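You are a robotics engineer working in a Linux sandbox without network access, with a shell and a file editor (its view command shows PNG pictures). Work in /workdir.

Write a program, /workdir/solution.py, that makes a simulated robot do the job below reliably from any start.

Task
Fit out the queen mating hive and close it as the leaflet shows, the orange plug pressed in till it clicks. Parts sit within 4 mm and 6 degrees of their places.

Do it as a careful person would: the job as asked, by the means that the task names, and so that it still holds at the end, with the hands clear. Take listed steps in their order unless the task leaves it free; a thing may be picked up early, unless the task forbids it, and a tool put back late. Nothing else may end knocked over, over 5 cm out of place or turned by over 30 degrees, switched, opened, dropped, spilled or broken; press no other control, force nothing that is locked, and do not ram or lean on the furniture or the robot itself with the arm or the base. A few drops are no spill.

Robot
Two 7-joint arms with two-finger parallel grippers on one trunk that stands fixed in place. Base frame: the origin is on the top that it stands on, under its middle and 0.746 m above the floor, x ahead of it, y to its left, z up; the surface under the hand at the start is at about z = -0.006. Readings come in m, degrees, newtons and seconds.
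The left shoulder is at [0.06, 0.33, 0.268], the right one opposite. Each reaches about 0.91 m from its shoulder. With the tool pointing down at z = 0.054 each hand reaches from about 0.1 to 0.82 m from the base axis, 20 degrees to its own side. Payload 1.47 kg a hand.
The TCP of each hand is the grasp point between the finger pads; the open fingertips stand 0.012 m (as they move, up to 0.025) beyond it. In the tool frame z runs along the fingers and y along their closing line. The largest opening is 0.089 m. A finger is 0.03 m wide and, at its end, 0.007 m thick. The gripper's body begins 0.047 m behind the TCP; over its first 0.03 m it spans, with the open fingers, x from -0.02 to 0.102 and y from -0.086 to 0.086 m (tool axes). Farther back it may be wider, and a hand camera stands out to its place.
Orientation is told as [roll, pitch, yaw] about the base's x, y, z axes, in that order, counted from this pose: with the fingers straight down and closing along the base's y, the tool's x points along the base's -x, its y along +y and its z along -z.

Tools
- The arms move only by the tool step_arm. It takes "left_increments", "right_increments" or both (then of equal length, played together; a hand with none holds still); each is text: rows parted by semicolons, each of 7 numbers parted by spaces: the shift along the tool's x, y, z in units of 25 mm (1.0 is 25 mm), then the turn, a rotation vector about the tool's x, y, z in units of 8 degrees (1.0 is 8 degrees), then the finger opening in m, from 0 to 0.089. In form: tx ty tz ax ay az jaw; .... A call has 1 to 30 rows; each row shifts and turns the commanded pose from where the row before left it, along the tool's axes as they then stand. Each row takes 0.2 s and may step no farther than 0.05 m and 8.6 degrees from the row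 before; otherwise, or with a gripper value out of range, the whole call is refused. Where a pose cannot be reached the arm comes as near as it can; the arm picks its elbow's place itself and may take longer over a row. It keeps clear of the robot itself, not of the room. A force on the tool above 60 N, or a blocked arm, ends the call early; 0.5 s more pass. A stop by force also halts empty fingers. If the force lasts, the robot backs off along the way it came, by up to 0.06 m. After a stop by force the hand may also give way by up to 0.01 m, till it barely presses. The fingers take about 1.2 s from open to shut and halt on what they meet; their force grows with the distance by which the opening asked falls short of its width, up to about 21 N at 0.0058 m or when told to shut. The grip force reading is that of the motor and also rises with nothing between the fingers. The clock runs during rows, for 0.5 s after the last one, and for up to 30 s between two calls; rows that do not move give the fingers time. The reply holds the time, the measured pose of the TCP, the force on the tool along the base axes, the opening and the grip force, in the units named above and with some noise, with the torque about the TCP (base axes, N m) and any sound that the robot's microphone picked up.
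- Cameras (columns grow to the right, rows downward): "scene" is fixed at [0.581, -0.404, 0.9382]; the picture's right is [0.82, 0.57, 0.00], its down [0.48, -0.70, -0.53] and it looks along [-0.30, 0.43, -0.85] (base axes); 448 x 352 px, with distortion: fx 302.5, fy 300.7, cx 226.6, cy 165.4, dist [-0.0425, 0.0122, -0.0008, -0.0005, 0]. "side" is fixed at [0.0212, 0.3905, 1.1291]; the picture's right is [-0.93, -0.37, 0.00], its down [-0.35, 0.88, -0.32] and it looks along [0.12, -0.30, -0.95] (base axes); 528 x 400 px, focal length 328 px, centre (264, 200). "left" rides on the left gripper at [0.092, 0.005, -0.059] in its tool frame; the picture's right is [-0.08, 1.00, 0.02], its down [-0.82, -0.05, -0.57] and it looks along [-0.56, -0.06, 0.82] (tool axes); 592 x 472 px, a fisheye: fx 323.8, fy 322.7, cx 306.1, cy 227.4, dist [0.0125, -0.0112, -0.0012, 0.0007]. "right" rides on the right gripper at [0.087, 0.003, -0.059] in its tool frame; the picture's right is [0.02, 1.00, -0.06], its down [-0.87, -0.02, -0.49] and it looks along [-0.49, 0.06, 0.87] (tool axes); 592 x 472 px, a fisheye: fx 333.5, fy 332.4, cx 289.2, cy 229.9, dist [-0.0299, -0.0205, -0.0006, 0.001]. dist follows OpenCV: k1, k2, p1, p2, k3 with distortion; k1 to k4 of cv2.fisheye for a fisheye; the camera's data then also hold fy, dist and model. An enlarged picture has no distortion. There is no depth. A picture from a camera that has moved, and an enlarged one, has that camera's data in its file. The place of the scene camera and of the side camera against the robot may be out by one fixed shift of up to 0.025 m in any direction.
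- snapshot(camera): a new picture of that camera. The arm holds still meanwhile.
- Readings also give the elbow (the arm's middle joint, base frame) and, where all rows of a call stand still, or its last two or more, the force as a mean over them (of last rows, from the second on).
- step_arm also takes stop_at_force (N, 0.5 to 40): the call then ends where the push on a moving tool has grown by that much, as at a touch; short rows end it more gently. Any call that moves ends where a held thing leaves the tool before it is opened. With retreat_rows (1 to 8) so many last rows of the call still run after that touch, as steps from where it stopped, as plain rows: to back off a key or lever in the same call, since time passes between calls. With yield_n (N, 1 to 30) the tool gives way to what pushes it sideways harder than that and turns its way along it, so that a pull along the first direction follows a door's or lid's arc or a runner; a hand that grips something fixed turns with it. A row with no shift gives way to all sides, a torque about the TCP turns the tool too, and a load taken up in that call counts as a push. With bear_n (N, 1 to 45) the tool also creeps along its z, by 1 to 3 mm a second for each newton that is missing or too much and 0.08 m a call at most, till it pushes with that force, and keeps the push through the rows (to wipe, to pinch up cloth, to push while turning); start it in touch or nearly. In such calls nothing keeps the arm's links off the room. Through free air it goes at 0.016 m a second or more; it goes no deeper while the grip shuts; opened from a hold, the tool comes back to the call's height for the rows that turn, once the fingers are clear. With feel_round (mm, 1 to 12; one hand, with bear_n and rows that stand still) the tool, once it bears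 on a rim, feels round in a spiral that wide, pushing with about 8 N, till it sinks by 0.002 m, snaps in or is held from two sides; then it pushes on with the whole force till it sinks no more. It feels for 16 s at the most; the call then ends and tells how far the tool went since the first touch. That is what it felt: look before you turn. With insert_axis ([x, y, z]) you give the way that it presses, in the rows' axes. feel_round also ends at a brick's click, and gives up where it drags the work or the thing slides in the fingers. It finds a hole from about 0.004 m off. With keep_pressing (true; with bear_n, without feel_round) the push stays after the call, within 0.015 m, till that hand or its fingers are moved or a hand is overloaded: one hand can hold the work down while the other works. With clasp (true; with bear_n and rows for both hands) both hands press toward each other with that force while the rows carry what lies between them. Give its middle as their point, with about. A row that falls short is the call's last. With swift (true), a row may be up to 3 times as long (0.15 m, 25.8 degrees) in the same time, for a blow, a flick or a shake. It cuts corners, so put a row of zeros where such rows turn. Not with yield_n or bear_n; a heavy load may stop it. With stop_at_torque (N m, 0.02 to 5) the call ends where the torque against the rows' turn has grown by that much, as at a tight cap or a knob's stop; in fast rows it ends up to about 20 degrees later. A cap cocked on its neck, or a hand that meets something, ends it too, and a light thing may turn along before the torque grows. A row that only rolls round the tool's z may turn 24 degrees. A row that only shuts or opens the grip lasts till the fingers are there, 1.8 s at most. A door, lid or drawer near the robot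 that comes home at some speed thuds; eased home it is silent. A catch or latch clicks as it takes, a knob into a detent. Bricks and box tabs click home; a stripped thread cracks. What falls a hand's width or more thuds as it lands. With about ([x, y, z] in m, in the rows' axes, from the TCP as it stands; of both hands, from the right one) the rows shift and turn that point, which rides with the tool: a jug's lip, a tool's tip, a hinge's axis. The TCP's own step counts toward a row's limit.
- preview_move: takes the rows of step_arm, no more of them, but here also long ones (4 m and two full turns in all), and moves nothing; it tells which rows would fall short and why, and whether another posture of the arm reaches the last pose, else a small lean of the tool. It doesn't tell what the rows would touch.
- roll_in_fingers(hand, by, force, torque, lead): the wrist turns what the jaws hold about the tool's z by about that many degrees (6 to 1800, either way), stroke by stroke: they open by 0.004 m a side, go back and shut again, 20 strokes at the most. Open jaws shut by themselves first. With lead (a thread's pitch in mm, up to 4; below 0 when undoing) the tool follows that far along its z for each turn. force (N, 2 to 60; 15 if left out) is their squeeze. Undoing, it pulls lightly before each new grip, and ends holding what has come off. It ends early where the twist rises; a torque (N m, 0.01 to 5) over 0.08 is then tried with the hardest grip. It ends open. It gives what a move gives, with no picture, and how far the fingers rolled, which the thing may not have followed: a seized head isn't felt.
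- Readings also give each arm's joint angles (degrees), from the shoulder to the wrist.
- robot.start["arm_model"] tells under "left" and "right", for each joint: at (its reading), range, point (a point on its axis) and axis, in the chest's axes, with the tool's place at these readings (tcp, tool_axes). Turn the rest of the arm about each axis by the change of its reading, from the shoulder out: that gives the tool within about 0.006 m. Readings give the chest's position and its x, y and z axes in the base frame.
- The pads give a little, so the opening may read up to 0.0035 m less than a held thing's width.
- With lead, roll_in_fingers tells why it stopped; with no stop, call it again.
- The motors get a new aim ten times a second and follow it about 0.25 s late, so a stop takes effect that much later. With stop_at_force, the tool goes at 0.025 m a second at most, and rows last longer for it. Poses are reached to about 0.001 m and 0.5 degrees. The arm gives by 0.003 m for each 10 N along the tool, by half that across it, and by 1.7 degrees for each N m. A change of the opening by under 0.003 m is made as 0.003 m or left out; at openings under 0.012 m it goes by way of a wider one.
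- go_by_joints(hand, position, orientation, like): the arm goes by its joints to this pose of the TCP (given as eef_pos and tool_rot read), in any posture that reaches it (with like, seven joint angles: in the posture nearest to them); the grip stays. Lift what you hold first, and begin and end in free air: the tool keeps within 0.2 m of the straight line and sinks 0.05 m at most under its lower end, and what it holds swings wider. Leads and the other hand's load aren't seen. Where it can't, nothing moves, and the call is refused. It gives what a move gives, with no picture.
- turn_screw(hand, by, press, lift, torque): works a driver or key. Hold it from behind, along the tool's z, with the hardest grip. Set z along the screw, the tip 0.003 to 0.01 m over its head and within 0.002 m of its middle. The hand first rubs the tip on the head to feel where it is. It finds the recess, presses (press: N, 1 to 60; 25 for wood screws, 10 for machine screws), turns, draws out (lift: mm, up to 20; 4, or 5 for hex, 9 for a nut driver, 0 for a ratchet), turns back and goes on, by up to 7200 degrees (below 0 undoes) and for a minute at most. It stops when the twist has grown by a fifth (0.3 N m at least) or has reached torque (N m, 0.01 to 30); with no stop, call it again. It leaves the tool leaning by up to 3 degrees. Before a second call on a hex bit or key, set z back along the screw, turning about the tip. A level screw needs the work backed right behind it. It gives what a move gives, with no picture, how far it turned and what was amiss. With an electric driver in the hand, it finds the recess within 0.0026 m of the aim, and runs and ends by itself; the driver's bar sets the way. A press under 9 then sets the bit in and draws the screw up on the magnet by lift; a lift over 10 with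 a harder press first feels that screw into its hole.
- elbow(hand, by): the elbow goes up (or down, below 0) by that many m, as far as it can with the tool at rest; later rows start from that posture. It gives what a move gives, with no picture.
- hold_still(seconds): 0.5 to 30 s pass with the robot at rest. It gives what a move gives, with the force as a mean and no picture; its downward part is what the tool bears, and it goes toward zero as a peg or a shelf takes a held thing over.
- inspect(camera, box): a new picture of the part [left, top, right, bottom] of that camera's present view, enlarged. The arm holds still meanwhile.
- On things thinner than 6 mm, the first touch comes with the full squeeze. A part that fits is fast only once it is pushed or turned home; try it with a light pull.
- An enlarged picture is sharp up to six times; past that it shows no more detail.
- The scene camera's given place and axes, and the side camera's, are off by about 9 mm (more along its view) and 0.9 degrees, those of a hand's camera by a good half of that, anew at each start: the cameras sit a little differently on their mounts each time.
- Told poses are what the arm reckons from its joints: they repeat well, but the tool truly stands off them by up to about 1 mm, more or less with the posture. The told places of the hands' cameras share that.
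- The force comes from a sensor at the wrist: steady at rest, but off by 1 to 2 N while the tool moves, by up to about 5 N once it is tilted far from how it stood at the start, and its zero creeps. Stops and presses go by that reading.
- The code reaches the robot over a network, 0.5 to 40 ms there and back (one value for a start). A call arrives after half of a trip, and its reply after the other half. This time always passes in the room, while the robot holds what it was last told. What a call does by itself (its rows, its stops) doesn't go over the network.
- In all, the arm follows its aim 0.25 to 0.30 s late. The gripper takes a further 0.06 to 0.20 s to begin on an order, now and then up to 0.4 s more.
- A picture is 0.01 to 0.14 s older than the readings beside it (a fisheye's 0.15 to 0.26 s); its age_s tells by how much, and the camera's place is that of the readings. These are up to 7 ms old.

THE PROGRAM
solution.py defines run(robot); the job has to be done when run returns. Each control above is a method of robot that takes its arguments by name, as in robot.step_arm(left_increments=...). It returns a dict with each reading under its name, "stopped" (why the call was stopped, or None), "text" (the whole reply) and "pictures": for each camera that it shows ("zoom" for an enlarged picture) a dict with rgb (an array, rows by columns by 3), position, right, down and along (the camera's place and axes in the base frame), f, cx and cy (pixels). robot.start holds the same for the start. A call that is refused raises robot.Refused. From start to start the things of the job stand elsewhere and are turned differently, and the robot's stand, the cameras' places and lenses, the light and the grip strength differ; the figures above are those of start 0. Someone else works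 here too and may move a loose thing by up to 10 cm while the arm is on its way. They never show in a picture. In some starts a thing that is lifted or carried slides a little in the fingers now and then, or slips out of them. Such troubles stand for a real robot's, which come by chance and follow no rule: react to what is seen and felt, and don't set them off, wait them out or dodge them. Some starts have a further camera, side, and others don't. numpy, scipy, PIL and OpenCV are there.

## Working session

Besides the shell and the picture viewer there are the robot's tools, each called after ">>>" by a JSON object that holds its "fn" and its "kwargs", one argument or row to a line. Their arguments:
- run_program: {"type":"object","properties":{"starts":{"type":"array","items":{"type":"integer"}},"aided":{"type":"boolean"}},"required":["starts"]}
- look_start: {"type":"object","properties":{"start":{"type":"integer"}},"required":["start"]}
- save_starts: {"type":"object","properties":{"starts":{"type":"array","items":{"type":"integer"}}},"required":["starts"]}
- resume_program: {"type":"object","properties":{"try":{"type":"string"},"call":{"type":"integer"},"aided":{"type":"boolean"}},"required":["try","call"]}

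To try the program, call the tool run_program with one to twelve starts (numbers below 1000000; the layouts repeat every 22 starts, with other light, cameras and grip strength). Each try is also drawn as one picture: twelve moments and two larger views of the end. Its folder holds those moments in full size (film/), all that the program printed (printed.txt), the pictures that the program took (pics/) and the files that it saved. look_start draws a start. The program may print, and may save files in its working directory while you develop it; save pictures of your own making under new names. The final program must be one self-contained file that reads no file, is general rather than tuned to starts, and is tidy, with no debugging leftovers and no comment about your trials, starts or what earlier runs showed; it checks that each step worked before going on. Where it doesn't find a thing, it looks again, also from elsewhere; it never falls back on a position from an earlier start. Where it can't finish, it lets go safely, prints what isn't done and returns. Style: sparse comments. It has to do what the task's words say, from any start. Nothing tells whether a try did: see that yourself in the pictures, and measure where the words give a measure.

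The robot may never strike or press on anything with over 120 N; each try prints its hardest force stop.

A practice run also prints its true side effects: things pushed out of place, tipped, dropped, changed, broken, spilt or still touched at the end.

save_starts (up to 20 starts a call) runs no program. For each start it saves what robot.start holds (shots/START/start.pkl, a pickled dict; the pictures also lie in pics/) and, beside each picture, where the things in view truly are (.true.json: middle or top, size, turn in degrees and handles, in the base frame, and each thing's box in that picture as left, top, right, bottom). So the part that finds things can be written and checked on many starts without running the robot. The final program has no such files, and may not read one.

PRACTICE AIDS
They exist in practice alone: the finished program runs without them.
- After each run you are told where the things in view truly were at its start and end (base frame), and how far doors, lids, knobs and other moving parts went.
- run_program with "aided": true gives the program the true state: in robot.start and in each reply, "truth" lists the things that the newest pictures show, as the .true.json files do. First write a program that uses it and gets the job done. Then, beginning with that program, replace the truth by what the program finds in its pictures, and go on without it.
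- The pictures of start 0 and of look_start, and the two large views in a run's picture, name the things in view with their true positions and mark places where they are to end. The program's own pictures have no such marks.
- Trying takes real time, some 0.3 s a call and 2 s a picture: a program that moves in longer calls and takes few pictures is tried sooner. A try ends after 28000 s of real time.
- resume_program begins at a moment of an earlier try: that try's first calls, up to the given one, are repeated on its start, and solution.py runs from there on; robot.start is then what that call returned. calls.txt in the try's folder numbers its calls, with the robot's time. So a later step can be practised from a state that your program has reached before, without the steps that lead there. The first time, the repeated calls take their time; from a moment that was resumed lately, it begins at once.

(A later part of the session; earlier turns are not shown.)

```bash
cd /workdir; for s in 0 1 5 6 11 13 14 17; do echo $s; cat runs/012_start$s/out.txt; done
```

```text
0
       [0.417, -0.265, 0.042] -106.0 [('c', 0.0, 0), ('c', 0.0, 0), ('c', 0.0, 0), ('c', 13.0, 0), ('w', 0.0, 5)]
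[49.1 47.6 46.  44.7 43.7 42.4 41.6 40.8 40.  39.3 38.7 38.  37.2] [0.2, 4.5, 2.9] 20.9
       [0.417, -0.269, 0.042] -105.0 [('c', 0.0, 0), ('c', 0.0, 0), ('c', 0.0, 0), ('c', 12.0, 0), ('w', -2.0, 26)]
       [0.417, -0.269, 0.042] -105.0 [('c', 0.0, 0), ('c', 0.0, 0), ('c', 0.0, 0), ('c', 12.0, 0), ('w', -2.0, 26)]
       [0.417, -0.269, 0.042] -105.0 [('c', 0.0, 0), ('c', 0.0, 0), ('c', 0.0, 0), ('c', 12.0, 0), ('w', -2.0, 26)]
       [0.417, -0.269, 0.042] -105.0 [('c', 0.0, 0), ('c', 0.0, 0), ('c', 0.0, 0), ('c', 12.0, 0), ('w', -2.0, 26)]
       [0.417, -0.269, 0.042] -105.0 [('c', 0.0, 0), ('c', 0.0, 0), ('c', 0.0, 0), ('c', 12.0, 0), ('w', -2.0, 26)]
1
       [0.386, -0.427, 0.045] -92.0 [('c', 0.0, 0), ('c', -13.0, 0), ('c', 0.0, 0), ('c', -9.0, 0), ('w', -1.0, 6)]
[48.3 45.5 43.7 41.6 40.  38.9 37.3 36.1 34.5 33.1 32.4 31.3 29.9] [-0.8, 2.7, 5.1] 28.0
       [0.388, -0.435, 0.045] -91.0 [('c', -1.0, 5), ('c', -13.0, 0), ('c', 0.0, 0), ('c', -9.0, 0), ('w', -4.0, 33)]
       [0.388, -0.435, 0.045] -91.0 [('c', -1.0, 5), ('c', -13.0, 0), ('c', 0.0, 0), ('c', -9.0, 0), ('w', -4.0, 33)]
       [0.388, -0.435, 0.045] -91.0 [('c', -1.0, 5), ('c', -13.0, 0), ('c', 0.0, 0), ('c', -9.0, 0), ('w', -4.0, 33)]
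       [0.388, -0.435, 0.045] -91.0 [('c', -1.0, 5), ('c', -13.0, 0), ('c', 0.0, 0), ('c', -9.0, 0), ('w', -4.0, 33)]
       [0.388, -0.435, 0.045] -91.0 [('c', -1.0, 5), ('c', -13.0, 0), ('c', 0.0, 0), ('c', -9.0, 0), ('w', -4.0, 33)]
5
       [0.359, -0.227, 0.051] -88.0 [('c', 0.0, 0), ('c', 0.0, 0), ('c', 0.0, 0), ('c', 0.0, 0), ('w', 0.0, 8)]
[47.9 45.9 44.5 43.5 43.2 42.8 42.5 42.2 41.5 41.1 40.8 40.5 40.5] [-0.9, 2.8, 2.7] 20.7
       [0.36, -0.229, 0.051] -88.0 [('c', 0.0, 0), ('c', 0.0, 0), ('c', 0.0, 0), ('c', 0.0, 0), ('w', -1.0, 21)]
       [0.36, -0.23, 0.051] -88.0 [('c', 0.0, 0), ('c', 0.0, 0), ('c', 0.0, 0), ('c', 0.0, 0), ('w', -1.0, 21)]
       [0.36, -0.23, 0.051] -88.0 [('c', 0.0, 0), ('c', 0.0, 0), ('c', 0.0, 0), ('c', 0.0, 0), ('w', -1.0, 21)]
       [0.36, -0.23, 0.051] -88.0 [('c', 0.0, 0), ('c', 0.0, 0), ('c', 0.0, 0), ('c', 0.0, 0), ('w', -1.0, 21)]
       [0.36, -0.23, 0.051] -88.0 [('c', 0.0, 0), ('c', 0.0, 0), ('c', 0.0, 0), ('c', 0.0, 0), ('w', -1.0, 21)]
6
       [0.385, -0.437, 0.043] -92.0 [('c', 0.0, 0), ('c', 0.0, 0), ('c', 0.0, 0), ('c', 3.0, 0), ('w', -1.0, 7)]
[47.5 44.4 42.  40.8 40.  39.1 38.4 37.9 37.2 36.7 36.  35.5 34.8] [-0.7, 2.4, 2.6] 28.2
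       [0.385, -0.442, 0.043] -92.0 [('c', 0.0, 0), ('c', 0.0, 0), ('c', 0.0, 0), ('c', 3.0, 0), ('w', -3.0, 25)]
       [0.386, -0.442, 0.043] -92.0 [('c', 0.0, 0), ('c', 0.0, 0), ('c', 0.0, 0), ('c', 3.0, 0), ('w', -2.0, 25)]
       [0.386, -0.442, 0.043] -92.0 [('c', 0.0, 0), ('c', 0.0, 0), ('c', 0.0, 0), ('c', 3.0, 0), ('w', -2.0, 25)]
       [0.386, -0.442, 0.043] -92.0 [('c', 0.0, 0), ('c', 0.0, 0), ('c', 0.0, 0), ('c', 3.0, 0), ('w', -2.0, 25)]
       [0.386, -0.442, 0.043] -92.0 [('c', 0.0, 0), ('c', 0.0, 0), ('c', 0.0, 0), ('c', 3.0, 0), ('w', -2.0, 25)]
11
       [0.477, -0.147, 0.046] -90.0 [('c', 0.0, 0), ('c', 0.0, 0), ('c', 0.0, 0), ('c', 0.0, 0), ('w', -1.0, 7)]
[45.5 43.5 42.3 42.  41.5 41.5 41.2 40.9 40.3 40.  40.  39.7 39.1] [-0.8, 2.3, 3.6] 28.0
       [0.477, -0.149, 0.046] -90.0 [('c', 0.0, 0), ('c', 0.0, 0), ('c', 0.0, 0), ('c', 0.0, 0), ('w', -1.0, 19)]
       [0.477, -0.149, 0.046] -90.0 [('c', 0.0, 0), ('c', 0.0, 0), ('c', 0.0, 0), ('c', 0.0, 0), ('w', 0.0, 19)]
       [0.477, -0.149, 0.046] -90.0 [('c', 0.0, 0), ('c', 0.0, 0), ('c', 0.0, 0), ('c', 0.0, 0), ('w', 0.0, 19)]
       [0.477, -0.149, 0.046] -90.0 [('c', 0.0, 0), ('c', 0.0, 0), ('c', 0.0, 0), ('c', 0.0, 0), ('w', 0.0, 19)]
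       [0.477, -0.149, 0.046] -90.0 [('c', 0.0, 0), ('c', 0.0, 0), ('c', 0.0, 0), ('c', 0.0, 0), ('w', 0.0, 19)]
13
       [0.366, -0.21, 0.04] -96.0 [('c', 7.0, 0), ('c', -1.0, 0), ('c', -1.0, 0), ('c', -5.0, 0), ('w', 0.0, 9)]
[47.7 44.3 41.8 40.9 39.7 38.7 37.5 36.9 36.  34.7 34.1 33.2 32.5] [-0.3, 4.9, 3.0] 22.7
       [0.366, -0.217, 0.04] -95.0 [('c', 6.0, 9), ('c', -1.0, 0), ('c', -1.0, 0), ('c', -5.0, 0), ('w', -4.0, 31)]
       [0.366, -0.217, 0.04] -95.0 [('c', 6.0, 9), ('c', -1.0, 0), ('c', -1.0, 0), ('c', -5.0, 0), ('w', -4.0, 31)]
       [0.366, -0.217, 0.04] -95.0 [('c', 6.0, 9), ('c', -1.0, 0), ('c', -1.0, 0), ('c', -5.0, 0), ('w', -4.0, 31)]
       [0.366, -0.217, 0.04] -95.0 [('c', 6.0, 9), ('c', -1.0, 0), ('c', -1.0, 0), ('c', -5.0, 0), ('w', -4.0, 31)]
       [0.366, -0.217, 0.04] -95.0 [('c', 6.0, 9), ('c', -1.0, 0), ('c', -1.0, 0), ('c', -5.0, 0), ('w', -4.0, 31)]
14
       [0.539, 0.154, 0.051] 93.0 [('c', 0.0, 0), ('c', 0.0, 0), ('c', 0.0, 0), ('c', 0.0, 0), ('w', 0.0, 5)]
[49.1 47.2 44.8 43.2 41.2 39.6 38.  36.4 36.7 36.7 36.7 36.7 37.3] [-0.1, -0.5, 4.2] 27.5
       [0.541, 0.161, 0.051] 92.0 [('c', 0.0, 0), ('c', 0.0, 0), ('c', 0.0, 0), ('c', 0.0, 0), ('w', 5.0, 20)]
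       [0.541, 0.161, 0.051] 92.0 [('c', 0.0, 0), ('c', 0.0, 0), ('c', 0.0, 0), ('c', 0.0, 0), ('w', 5.0, 20)]
       [0.541, 0.161, 0.051] 92.0 [('c', 0.0, 0), ('c', 0.0, 0), ('c', 0.0, 0), ('c', 0.0, 0), ('w', 5.0, 20)]
       [0.541, 0.161, 0.051] 92.0 [('c', 0.0, 0), ('c', 0.0, 0), ('c', 0.0, 0), ('c', 0.0, 0), ('w', 5.0, 20)]
       [0.541, 0.161, 0.051] 92.0 [('c', 0.0, 0), ('c', 0.0, 0), ('c', 0.0, 0), ('c', 0.0, 0), ('w', 5.0, 20)]
17
       [0.45, -0.275, 0.047] -84.0 [('c', 0.0, 0), ('c', 0.0, 0), ('c', 0.0, 0), ('c', 0.0, 0), ('w', -1.0, 8)]
[45.6 42.3 39.5 37.2 34.7 33.3 16.8] [-0.8, 0.2, 6.1] 26.5
       [0.456, -0.287, 0.047] -82.0 [('c', 0.0, 1), ('c', 0.0, 0), ('c', 0.0, 0), ('c', 0.0, 0), ('w', -27.0, 7)]
       [0.456, -0.287, 0.047] -82.0 [('c', 0.0, 2), ('c', 0.0, 0), ('c', 0.0, 0), ('c', 0.0, 0), ('w', -28.0, 5)]
       [0.456, -0.287, 0.047] -82.0 [('c', 0.0, 2), ('c', 0.0, 0), ('c', 0.0, 0), ('c', 0.0, 0), ('w', -28.0, 5)]
       [0.456, -0.287, 0.047] -82.0 [('c', 0.0, 2), ('c', 0.0, 0), ('c', 0.0, 0), ('c', 0.0, 0), ('w', -28.0, 5)]
       [0.456, -0.287, 0.047] -82.0 [('c', 0.0, 2), ('c', 0.0, 0), ('c', 0.0, 0), ('c', 0.0, 0), ('w', -28.0, 5)]
```

```bash
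cd /workdir && ls && ls dev runs | head -100 && cat dev/explib.py
```

```text
dev
pics
runs
shots
solution.py
start0
view
dev:
cal0.pkl
cal0.py
explib.py
m_box.py
m_parts.py
m_stand.py
meas.py
mont.py
o1.py
plotlay.py
truth.py

runs:
003_start0
004_start0
005_start0
006_start0
007_start0
008_start0
008_start13
008_start19
009_start0
009_start19
010_start3
010_start5
011_start0
011_start1
011_start16
011_start19
011_start3
011_start5
012_start0
012_start1
012_start11
012_start13
012_start14
012_start17
012_start5
012_start6
import pickle, numpy as np
from scipy.spatial.transform import Rotation as Rot
R0=np.diag([-1.,1.,-1.])
def rpy2R(r): return Rot.from_euler('xyz',r,degrees=True).as_matrix()@R0
def R2rpy(R): return Rot.from_matrix(R@R0).as_euler('xyz',degrees=True)
class X:
    def __init__(s,robot):
        s.r=robot; s.st=dict(robot.start); s.n=0
        s.jaw={'left':0.089,'right':0.089}
        s.log=[]
    def upd(s,r):
        s.st.update({k:v for k,v in r.items()}); return r
    def pose(s,h): return np.array(s.st[h+'_eef_pos']),rpy2R(s.st[h+'_tool_rot'])
    def move(s,h,p=None,R=None,jaw=None,step=0.04,**kw):
        p0,Ra=s.pose(h)
        p=p0 if p is None else np.array(p,float); R=Ra if R is None else R
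        if jaw is not None: s.jaw[h]=jaw
        rv=Rot.from_matrix(Ra.T@R).as_rotvec()
        n=int(max(1,np.ceil(np.linalg.norm(p-p0)/step),np.ceil(np.degrees(np.linalg.norm(rv))/8)))
        rows=[];Rc=Ra
        for i in range(n):
            t=Rc.T@(p-p0)/n/0.025; a=np.degrees(rv)/n/8
            rows.append(' '.join('%.5f'%v for v in [*t,*a,s.jaw[h]])); Rc=Rc@Rot.from_rotvec(rv/n).as_matrix()
        for i in range(0,n,30):
            r=s.upd(s.r.step_arm(**{h+'_increments':'; '.join(rows[i:i+30])},**kw))
            if r['stopped']: print('STOPPED',r['stopped']); break
        return r
    def keep(s,name,r):
        s.log.append((name,{k:v for k,v in r.items()},{k:v for k,v in s.st.items() if k not in('pictures','truth')}))
        return r
    def snap(s,name,cam): return s.keep(name,s.r.snapshot(camera=cam))
    def zoom(s,name,cam,box): return s.keep(name,s.r.inspect(camera=cam,box=[int(b) for b in box]))
    def save(s): pickle.dump(s.log,open('log.pkl','wb'))
def proj(c,P):
    P=np.atleast_2d(P)-c['position']; x,y,z=P@c['right'],P@c['down'],P@c['along']
    m=c.get('model')
    if m=='fisheye':
        r=np.hypot(x,y)+1e-12; th=np.arctan2(r,z); k=c['dist']; td=th*(1+k[0]*th**2+k[1]*th**4+k[2]*th**6+k[3]*th**8)
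        u,v=x/r*td,y/r*td
    else:
        u,v=x/z,y/z
        if m=='radial':
            k=c['dist'];r2=u*u+v*v;g=1+k[0]*r2+k[1]*r2**2+k[4]*r2**3
            u,v=u*g+2*k[2]*u*v+k[3]*(r2+2*u*u),v*g+k[2]*(r2+2*v*v)+2*k[3]*u*v
    return np.stack([c['cx']+c['f']*u,c['cy']+c.get('fy',c['f'])*v],1)
def mount(robot,h):
    c=robot.start['pictures'][h]; R=rpy2R(robot.start[h+'_tool_rot']); p=np.array(robot.start[h+'_eef_pos'])
    return R.T@(c['position']-p), R.T@np.stack([c['right'],c['down'],c['along']],1)
def toolR(yaw,pitch=0,roll=0): return rpy2R([roll,pitch,yaw])
def view(x,h,name,P,yaw,pitch,dist,rad,zsafe=0.27,snap=False):
    c,A=mount(x.r,h); R=toolR(yaw,pitch); P=np.array(P,float)
    d=A[:,2]-0.25*A[:,1]; d/=np.linalg.norm(d)
    p=P-R@d*dist-R@c
    p0,Ra=x.pose(h); z=max(zsafe,p[2])
    if p0[2]<zsafe: x.move(h,[p0[0],p0[1],zsafe])
    y0=x.yaw.get(h,0)
    if abs(yaw-y0)>120:
        x.move(h,[(p[0]+p0[0])/2,(p[1]+p0[1])/2,z],toolR((yaw+y0)/2,0))
    x.yaw[h]=yaw
    x.move(h,[p[0],p[1],z],R)
    if z>p[2]: x.move(h,p,R)
    q,Rq=x.pose(h)
    print(name,h,np.round(p,3),'err',np.round(q-p,4),np.round(np.degrees(Rot.from_matrix(Rq.T@R).magnitude()),1),x.st[h+'_joint angles'],x.st[h+'_elbow'],[l for l in x.st['text'].split('\n') if not l.startswith(('left_','right_','chest','clock'))])
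    cam=dict(x.r.start['pictures'][h]); W=Rq@A
    cam.update(position=q+Rq@c,right=W[:,0],down=W[:,1],along=W[:,2])
    if snap: x.snap(name,h)
    u,v=proj(cam,P)[0]; w=rad/np.linalg.norm(P-cam['position'])*cam['f']
    try: x.zoom(name,h,[max(0,u-w),max(0,v-w),min(591,u+w),min(471,v+w)])
    except x.r.Refused as e: print('refused',e)
def rz(a):
    a=np.asarray(a,float); c,s=np.cos(a),np.sin(a); M=np.zeros(a.shape+(3,3)); M[...,0,0]=M[...,1,1]=c; M[...,0,1]=-s; M[...,1,0]=s; M[...,2,2]=1; return M
def ry(a):
    a=np.asarray(a,float); c,s=np.cos(a),np.sin(a); M=np.zeros(a.shape+(3,3)); M[...,0,0]=M[...,2,2]=c; M[...,0,2]=s; M[...,2,0]=-s; M[...,1,1]=1; return M
UP=np.array([0.0525,0,0.293]);FO=np.array([-0.0775,0,0.3425]);HA=np.array([-0.076,0,0.2469])
LIM=np.array([[-175,175],[-116,118],[-175,175],[-3,181],[-175,175],[-95,178],[-175,175.]])
SH={'left':np.array([0.06,0.33,0.268]),'right':np.array([0.06,-0.33,0.268])}
SG={'left':np.array([-1,1,-1,1,-1,1,-1]),'right':np.ones(7)}
def ik(h,p,R,m=3):
    q7=np.radians(np.arange(-174,174.1,0.5))
    R6=R@np.diag([-1.,-1,1])@rz(-q7); W=p-SH[h]-R6@HA
    c=((W**2).sum(1)-UP@UP-FO@FO)/(2*np.linalg.norm(UP)*np.linalg.norm(FO))
    out=[]
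    with np.errstate(invalid='ignore'):
        q4=np.arccos(c)+np.arctan2(UP[0],UP[2])-np.arctan2(FO[0],FO[2])
        v=ry(-q4)@UP+FO; w=np.einsum('nji,nj->ni',R6,W)
        for sg in (1,-1):
            q6=-np.arctan2(w[:,0],w[:,2])+sg*np.arccos(v[:,2]/np.hypot(w[:,0],w[:,2]))
            q5=np.arctan2(0*q6,v[:,0])-np.arctan2(w[:,1],np.cos(q6)*w[:,0]+np.sin(q6)*w[:,2])
            R3=R6@ry(-q6)@rz(-q5)@ry(-q4)
            for s2 in(1,-1):
                out.append(np.stack([np.arctan2(s2*R3[:,1,2],s2*R3[:,0,2]),s2*np.arccos(R3[:,2,2]),np.arctan2(s2*R3[:,2,1],-s2*R3[:,2,0]),q4,q5,q6,q7],1))
    Q=np.degrees(np.vstack(out)); Q=(Q+178.5)%360-178.5
    Q=Q[((Q>LIM[:,0]+m)&(Q<LIM[:,1]-m)).all(1)]
    return Q*SG[h]
def best(h,p,R):
    Q=ik(h,np.array(p),R)
    if not len(Q): return None
    return Q[np.argmin(Q[:,2]**2+0.3*Q[:,4]**2)]
def go(x,h,p,R,q=None):
    q=best(h,p,R) if q is None else q
    if q is None: print('  no ik',np.round(p,3)); return False
    t=x.st['clock']
    try: r=x.upd(x.r.go_by_joints(hand=h,position=[float(v) for v in p],orientation=[float(v) for v in R2rpy(R)],like=[float(v) for v in q]))
    except x.r.Refused as e: print('  refused',np.round(p,3),np.round(q),e); return False
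    pp,RR=x.pose(h)
    print('  go',h,np.round(p,3),np.round(q),'dq',np.abs(q-r[h+'_joint angles']).max().round(1),'e',np.round((pp-p)*1000,1),np.round(np.degrees(Rot.from_matrix(RR.T@R).magnitude()),1),'t',round(r['clock']-t,1),r['stopped'],extra(r))
    return True
def extra(r): return [l for l in r['text'].split('\n') if not l.startswith(('left_','right_','chest','clock')) and 'joints allow' not in l]
def view(x,h,name,P,yaw,pitch,dist,rad,snap=False):
    c,A=mount(x.r,h); R=toolR(yaw,pitch); P=np.array(P,float)
    d=A[:,2]-0.2*A[:,1]; d/=np.linalg.norm(d)
    p=P-R@d*dist-R@c
    print(name,yaw,pitch,end='')
    if not go(x,h,p,R): return
    q,Rq=x.pose(h)
    cam=dict(x.r.start['pictures'][h]); W=Rq@A
    cam.update(position=q+Rq@c,right=W[:,0],down=W[:,1],along=W[:,2])
    if snap: x.snap(name+':'+h,h)
    u,v=proj(cam,P)[0]; w=rad/np.linalg.norm(P-cam['position'])*cam['f']
    try: x.zoom(name+':'+h,h,[max(0,u-w),max(0,v-w),min(591,u+w),min(471,v+w)])
    except x.r.Refused as e: print('refused',e)
```

```bash
cd /workdir && cat dev/meas.py && cat dev/truth.py dev/mont.py && sed -n '/^def run/,$p' solution.py
```

```text
import pickle,cv2,numpy as np
from scipy.spatial.transform import Rotation as Rot
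from scipy.optimize import least_squares
from explib import proj
from mont import mont
np.set_printoptions(precision=2,suppress=True,linewidth=200)
OFF=0.5
def load(run):
    out=[]
    for n,r,st in pickle.load(open(f'/workdir/runs/{run}/log.pkl','rb')):
        p=dict(list(r['pictures'].values())[0]); p['name']=n; p['st']=st
        p['hand']=min(('left','right'),key=lambda h:abs(np.linalg.norm(p['position']-st[h+'_eef_pos'])-.107))
        out.append(p)
    return out
def fixed(p,d):
    A=np.stack([p['right'],p['down'],p['along']],1); q=dict(p)
    q['position']=p['position']+A@d[:3]/1000; A=A@Rot.from_rotvec(np.radians(d[3:])).as_matrix()
    q['right'],q['down'],q['along']=A.T; q['cx']=p['cx']-OFF; q['cy']=p['cy']-OFF; return q
def feat(p):
    if 'F' not in p: p['F']=cv2.GaussianBlur(np.log(p['rgb'].astype(np.float32)+25),(0,0),0.8)
    return p['F']
def find(p,c,P,T,rng,blue=False):
    u=proj(c,P); t=proj(c,P+T*1e-4)-u; t/=np.linalg.norm(t,axis=1)[:,None]; n=t[:,::-1]*[1,-1]
    k=np.arange(-rng-1,rng+1.01,0.5); F=feat(p)
    S=sum(cv2.remap(F,(u[:,None]+n[:,None]*k[:,None]+a*t[:,None]).astype(np.float32),None,cv2.INTER_LINEAR) for a in(-2,0,2))/3
    g=S[:,2:]-S[:,:-2]; g=np.linalg.norm(g+2*(g-g.mean(2,keepdims=True)),axis=2) if not blue else np.abs(g[...,2]-g[...,0])
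    i=np.clip(g.argmax(1),1,g.shape[1]-2); r=np.arange(len(g)); a,b,cc=g[r,i-1],g[r,i],g[r,i+1]
    d=k[1:-1][i]+0.5*np.clip((a-cc)/(2*(a-2*b+cc)-1e-9),-1,1)
    ok=(b>0.02)&(u>rng+3).all(1)&(u<np.array(F.shape[1::-1])-rng-3).all(1)&(b>=a)&(b>=cc)
    return u+n*d[:,None],n,ok
def ortho(c,T,s,z,ext,res=4):
    xs=np.arange(ext[0],ext[1],1/res);ys=np.arange(ext[2],ext[3],1/res)
    X,Y=np.meshgrid(xs,ys);P=np.stack([X.ravel(),Y.ravel(),0*X.ravel()+z],1)*s/1000@T[:3,:3].T+T[:3,3]
    return cv2.remap(c['rgb'],proj(c,P).reshape(len(ys),len(xs),2).astype(np.float32),None,cv2.INTER_CUBIC)
def pose(x,y,z,yaw):
    T=np.eye(4);T[:3,:3]=Rot.from_euler('z',yaw,degrees=True).as_matrix();T[:3,3]=np.array([x,y,z])/1000;return T
def seg(a,b,n=12):
    a,b=np.array(a,float),np.array(b,float); f=np.linspace(.08,.92,n)[:,None]
    return np.hstack([a+(b-a)*f,np.tile((b-a)/np.linalg.norm(b-a),(n,1))])
def rect(x0,x1,y0,y1,z,n=12): return np.vstack([seg((x0,y0,z),(x1,y0,z),n),seg((x1,y0,z),(x1,y1,z),n),seg((x1,y1,z),(x0,y1,z),n),seg((x0,y1,z),(x0,y0,z),n)])
def grid(im,ext,res=4,step=10):
    im=im.copy()
    for x in range(int(np.ceil(ext[0]/step))*step,int(ext[1]),step):
        u=int((x-ext[0])*res); cv2.line(im,(u,0),(u,8),(255,255,0),1); cv2.line(im,(u,im.shape[0]-8),(u,im.shape[0]),(255,255,0),1)
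        if x%20==0: cv2.putText(im,str(x),(u-10,22),0,0.4,(255,255,0),1)
    for y in range(int(np.ceil(ext[2]/step))*step,int(ext[3]),step):
        v=int((y-ext[2])*res); cv2.line(im,(0,v),(8,v),(255,255,0),1)
        if y%20==0: cv2.putText(im,str(y),(10,v+4),0,0.4,(255,255,0),1)
    return im
def inside(B,P):
    return ((P[:,None]>B[None,:,0:6:2])&(P[:,None]<B[None,:,1:6:2])).all(2)
def samples(B,step=4):
    out=[]
    for i,b in enumerate(B):
        for a in range(3):
            n=max(2,int((b[2*a+1]-b[2*a])/step))
            for s1 in(0,1):
                for s2 in(0,1):
                    f=np.zeros((n,3));f[:,a]=(np.arange(n)+.5)/n;f[:,(a+1)%3]=s1;f[:,(a+2)%3]=s2
                    out.append(np.hstack([np.full((n,1),i),np.full((n,1),a),f]))
    S=np.vstack(out);P=spts(B,S);I=np.eye(3);a=S[:,1].astype(int)
    m=np.stack([(inside(B,P+.3*(u*I[(a+1)%3]+v*I[(a+2)%3]))*B[:,6]).max(1) for u,v in((1,1),(1,-1),(-1,-1),(-1,1))],1)
    flat=((m[:,0]==m[:,1])&(m[:,2]==m[:,3]))|((m[:,0]==m[:,3])&(m[:,1]==m[:,2]))
    return S[~flat&(m==0).any(1)]
def spts(B,S):
    b=B[S[:,0].astype(int)];return b[:,0:6:2]+(b[:,1:6:2]-b[:,0:6:2])*S[:,2:]
def hidden(B,TU,eye,P):
    d=P-eye;d[np.abs(d)<1e-9]=1e-9;h=np.zeros(len(P),bool)
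    if len(B):
        t0=(B[None,:,0:6:2]+.15-eye)/d[:,None];t1=(B[None,:,1:6:2]-.15-eye)/d[:,None]
        lo=np.minimum(t0,t1).max(2);hi=np.maximum(t0,t1).min(2);h|=((lo<hi)&(lo<1)&(hi>0)).any(1)
    for x,y,pr in TU:
        for (r0,z0),(r1,z1) in zip(pr[:-1],pr[1:]):
            r=min(r0,r1)-.2
            if abs(z1-z0)<.5 or r<=0: continue
            e=eye[:2]-[x,y];a=(d[:,:2]**2).sum(1);b=d[:,:2]@e;D=b*b-a*(e@e-r*r);q=np.sqrt(np.maximum(D,0))
            ta,tb=(z0+.15-eye[2])/d[:,2],(z1-.15-eye[2])/d[:,2]
            lo=np.maximum((-b-q)/a,np.minimum(ta,tb));hi=np.minimum((-b+q)/a,np.maximum(ta,tb));h|=(D>0)&(lo<hi)&(lo<1)
    return h
def tpts(TU,eye):
    out=[np.zeros((0,7))];ph=np.linspace(0,2*np.pi,32,endpoint=False)
    for x,y,pr in TU:
        pr=np.array(pr,float);e=eye-[x,y,0];dd=np.hypot(e[0],e[1]);pc=np.arctan2(e[1],e[0])
        N=np.diff(pr,axis=0)[:,::-1]*[1,-1];N/=np.linalg.norm(N,axis=1)[:,None]
        for k in range(1,len(pr)-1):
            r,z=pr[k];fa=[n[0]*(dd*np.cos(ph-pc)-r)+n[1]*(e[2]-z)>0 for n in N[k-1:k+1]]
            ok=(fa[0]!=fa[1])|((N[k-1]@N[k]<.3)&fa[0])
            out.append(np.stack([x+r*np.cos(ph),y+r*np.sin(ph),z+0*ph,-np.sin(ph),np.cos(ph),0*ph,ok],1))
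        for k,n in enumerate(N):
            if abs(n[0])<.2: continue
            c=(pr[k,0]-n[1]*(e[2]-pr[k,1])/n[0])/dd
            for sg in(1,-1):
                a=pc+sg*np.arccos(np.clip(c,-1,1));E=seg(*[(x+r*np.cos(a),y+r*np.sin(a),z) for r,z in pr[k:k+2]],n=6 if n[0]>.9 else 1)
                out.append(np.hstack([E,np.full((len(E),1),abs(c)<1 and n[0]>0)]))
    return np.vstack(out)
def shapefit(V,cal,build,dims,fixed_dims,P0,s,rngs=(6,4,3,2,1.5,1,1,.8),pv=(0.7,0.1),pfree=(1,1,0,0,0,1),pw=0.3):
    names=list(dims);nd=len(names);nv=len(V)
    x=np.concatenate([[dims[n] for n in names],np.zeros(6),np.zeros(6*nv)]);x0=x.copy()
    def parts(x):
        B,TU=build(**dict(zip(names,x[:nd])),**fixed_dims);B=np.array([list(b)+[1]*(7-len(b)) for b in B],float).reshape(-1,7)
        T=P0.copy();T[:3,3]+=x[nd:nd+3]/1000;T[:3,:3]=Rot.from_rotvec(np.radians(x[nd+3:nd+6])).as_matrix()@T[:3,:3]
        return B,TU,T
    def cam(i,x): return fixed(V[i],cal[V[i]['hand']]+x[nd+6+6*i:nd+12+6*i])
    def pts(B,TU,T,S,c):
        eye=(c['position']-T[:3,3])@T[:3,:3]*1000/s;E=tpts(TU,eye)
        if len(B): E=np.vstack([np.hstack([spts(B,S),np.eye(3)[S[:,1].astype(int)],np.ones((len(S),1))]),E])
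        return eye,E,E[:,:3]*s/1000@T[:3,:3].T+T[:3,3]
    for rng in rngs:
        B,TU,T=parts(x);S=samples(B) if len(B) else None;M=[]
        for i,p in enumerate(V):
            c=cam(i,x);eye,E,W=pts(B,TU,T,S,c);k=np.median((W-c['position'])@c['along'])*1000/p['f']
            u,n,ok=find(p,c,W,E[:,3:6]@T[:3,:3].T,max(2,int(rng/k)))
            vis=(E[:,6]>0)&~hidden(B,TU,eye,E[:,:3]);M.append((u,n,ok&vis,k,vis))
        def res(x,only=None):
            B,TU,T=parts(x);o=[]
            for i,(u,n,ok,k,_) in enumerate(M):
                if only is not None and i!=only: o.append(base[i]);continue
                c=cam(i,x);o.append(((proj(c,pts(B,TU,T,S,c)[2][ok])-u[ok])*n[ok]).sum(1)*k)
            return o
        base=res(x);r=np.concatenate(base)
        J=np.stack([(np.concatenate(res(x+1e-2*np.eye(len(x))[j],None if j<nd+6 else (j-nd-6)//6))-r)/1e-2 for j in range(len(x))],1)
        pr=np.concatenate([np.full(nd,pw*rng**2),[1e-4 if f else 1e5 for f in pfree],np.tile(np.repeat(1/np.array(pv)**2,3),nv)*rng**2]);d=0*x
        for it in range(8):
            w=1/(1+((r+J@d)/(rng*.25))**2)**2
            d=-np.linalg.solve(J.T@(J*w[:,None])+np.diag(pr),J.T@(w*r)+pr*(x-x0))
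        x=x+d
    B,TU,T=parts(x)
    print({n:round(float(v),2) for n,v in zip(names,x)},'pose',T[:3,3]*1000,Rot.from_matrix(T[:3,:3]).as_euler('xyz',degrees=True),'res',np.median(np.abs(r))*1.5)
    print('view corr rms',x[nd+6:].reshape(-1,6).std(0),'mean',x[nd+6:].reshape(-1,6).mean(0))
    ims=[]
    for i,p in enumerate(V):
        c=cam(i,x);im=cv2.resize(p['rgb'],None,fx=2,fy=2,interpolation=cv2.INTER_CUBIC)
        for q in proj(c,pts(B,TU,T,S,c)[2][M[i][4]]): cv2.circle(im,tuple(np.round(np.clip(q,-1e4,1e4)*2+.5).astype(int).tolist()),2,(255,0,255),-1)
        ims.append(im)
    return ims,[cam(i,x) for i in range(nv)],T
def sym(b):  return [b,(-b[1],-b[0],*b[2:])]
def symy(b): return [b,(b[0],b[1],-b[3],-b[2],*b[4:])]
x=pickle.load(open('/workdir/dev/cal0.pkl','rb'));CAL={'right':x[8:14],'left':x[14:20]}
import json,glob,pickle,os
def things(s):
    out={}
    for f in sorted(glob.glob(f'/workdir/shots/{s}/pics/*.true.json')):
        for t in json.load(open(f))['things']:
            out[(t['name'],tuple(t['centre']))]=t
    return [out[k] for k in sorted(out)]
def start(s): return pickle.load(open(f'/workdir/shots/{s}/start.pkl','rb'))
import cv2,numpy as np
def mont(ims,cols,size,path,labels=None):
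    t=[]
    for i,im in enumerate(ims):
        k=size/max(im.shape[:2]); im=cv2.resize(np.ascontiguousarray(im[:,:,::-1]),None,fx=k,fy=k,interpolation=cv2.INTER_AREA if k<1 else cv2.INTER_CUBIC)
        if labels: cv2.putText(im,str(labels[i]),(5,18),0,0.55,(0,255,255),2)
        t.append(im)
    H=max(i.shape[0] for i in t);W=max(i.shape[1] for i in t)
    t=[np.pad(i,((0,H-i.shape[0]),(0,W-i.shape[1]),(0,0))) for i in t]
    while len(t)%cols: t.append(t[0]*0)
    cv2.imwrite(path,np.vstack([np.hstack(t[i:i+cols]) for i in range(0,len(t),cols)]))
def run(robot):
    import time,sys,io
    out=open('out.txt','w')
    np.set_printoptions(suppress=True,linewidth=200)
    x=X(robot); x.yaw={}
    T=robot.start['truth']; g=lambda n:[t for t in T if n in t['name']]
    def raw(h,rows,**kw):
        return x.upd(robot.step_arm(**{h+'_increments':rows},**kw))
    def tr():
        r=x.snap('a','right'); st=[t for t in r['truth'] if 'stand' in t['name']][0]
        print('      ',st['centre'],st['yaw'],[(t['name'][:1],(t['yaw']-st['yaw']+90)%180-90,t['tilt']) for t in r['truth'] if 'excl' in t['name'] or 'comb' in t['name']],file=out)
    st=g('stand')[0]; e=g('exclu')[0]; a=np.radians(st['yaw']); ax=np.array([np.cos(a),np.sin(a),0]); ay=np.cross([0,0,1],ax)
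    if ay[0]>0: ay=-ay
    pe=np.array(e['centre'][:2]+[st['foot_top_z'][1]]); pb=np.array(st['centre'][:2]+[st['foot_top_z'][1]])-ax*st['size'][0]/2
    R=Rot.from_rotvec(np.cross([0,0,1],ax)*np.radians(-14)).as_matrix()@toolR(np.degrees(np.arctan2(ay[1],ay[0]))); h='right'
    tip=(pe+ax*0.005+pb)/2+ay*(e['size'][1]/2+0.008)+[0,0,-0.002]+ax*0.002
    x.move(h,jaw=0.060)
    go(x,h,tip-R[:,2]*0.13,R)
    x.move(h,tip-R[:,2]*0.021,R,stop_at_force=5)
    r=raw(h,'0 0 0 0 0 0 0'); tr(); G=[r[h+'_finger_gap']]
    for i in range(12):
        r=x.upd(robot.hold_still(seconds=3)); G.append(r[h+'_finger_gap'])
        if G[-1]<G[0]-0.018: break
    print(np.round(np.array(G)*1000,1),r[h+'_contact_force'],r[h+'_grip_force'],file=out)
    tr()
    x.move(h,jaw=0.060); x.move(h,tip-R[:,2]*0.13,R)
    for i in range(3): tr(); robot.hold_still(seconds=15)
    tr()
    x.save(); out.close()
```

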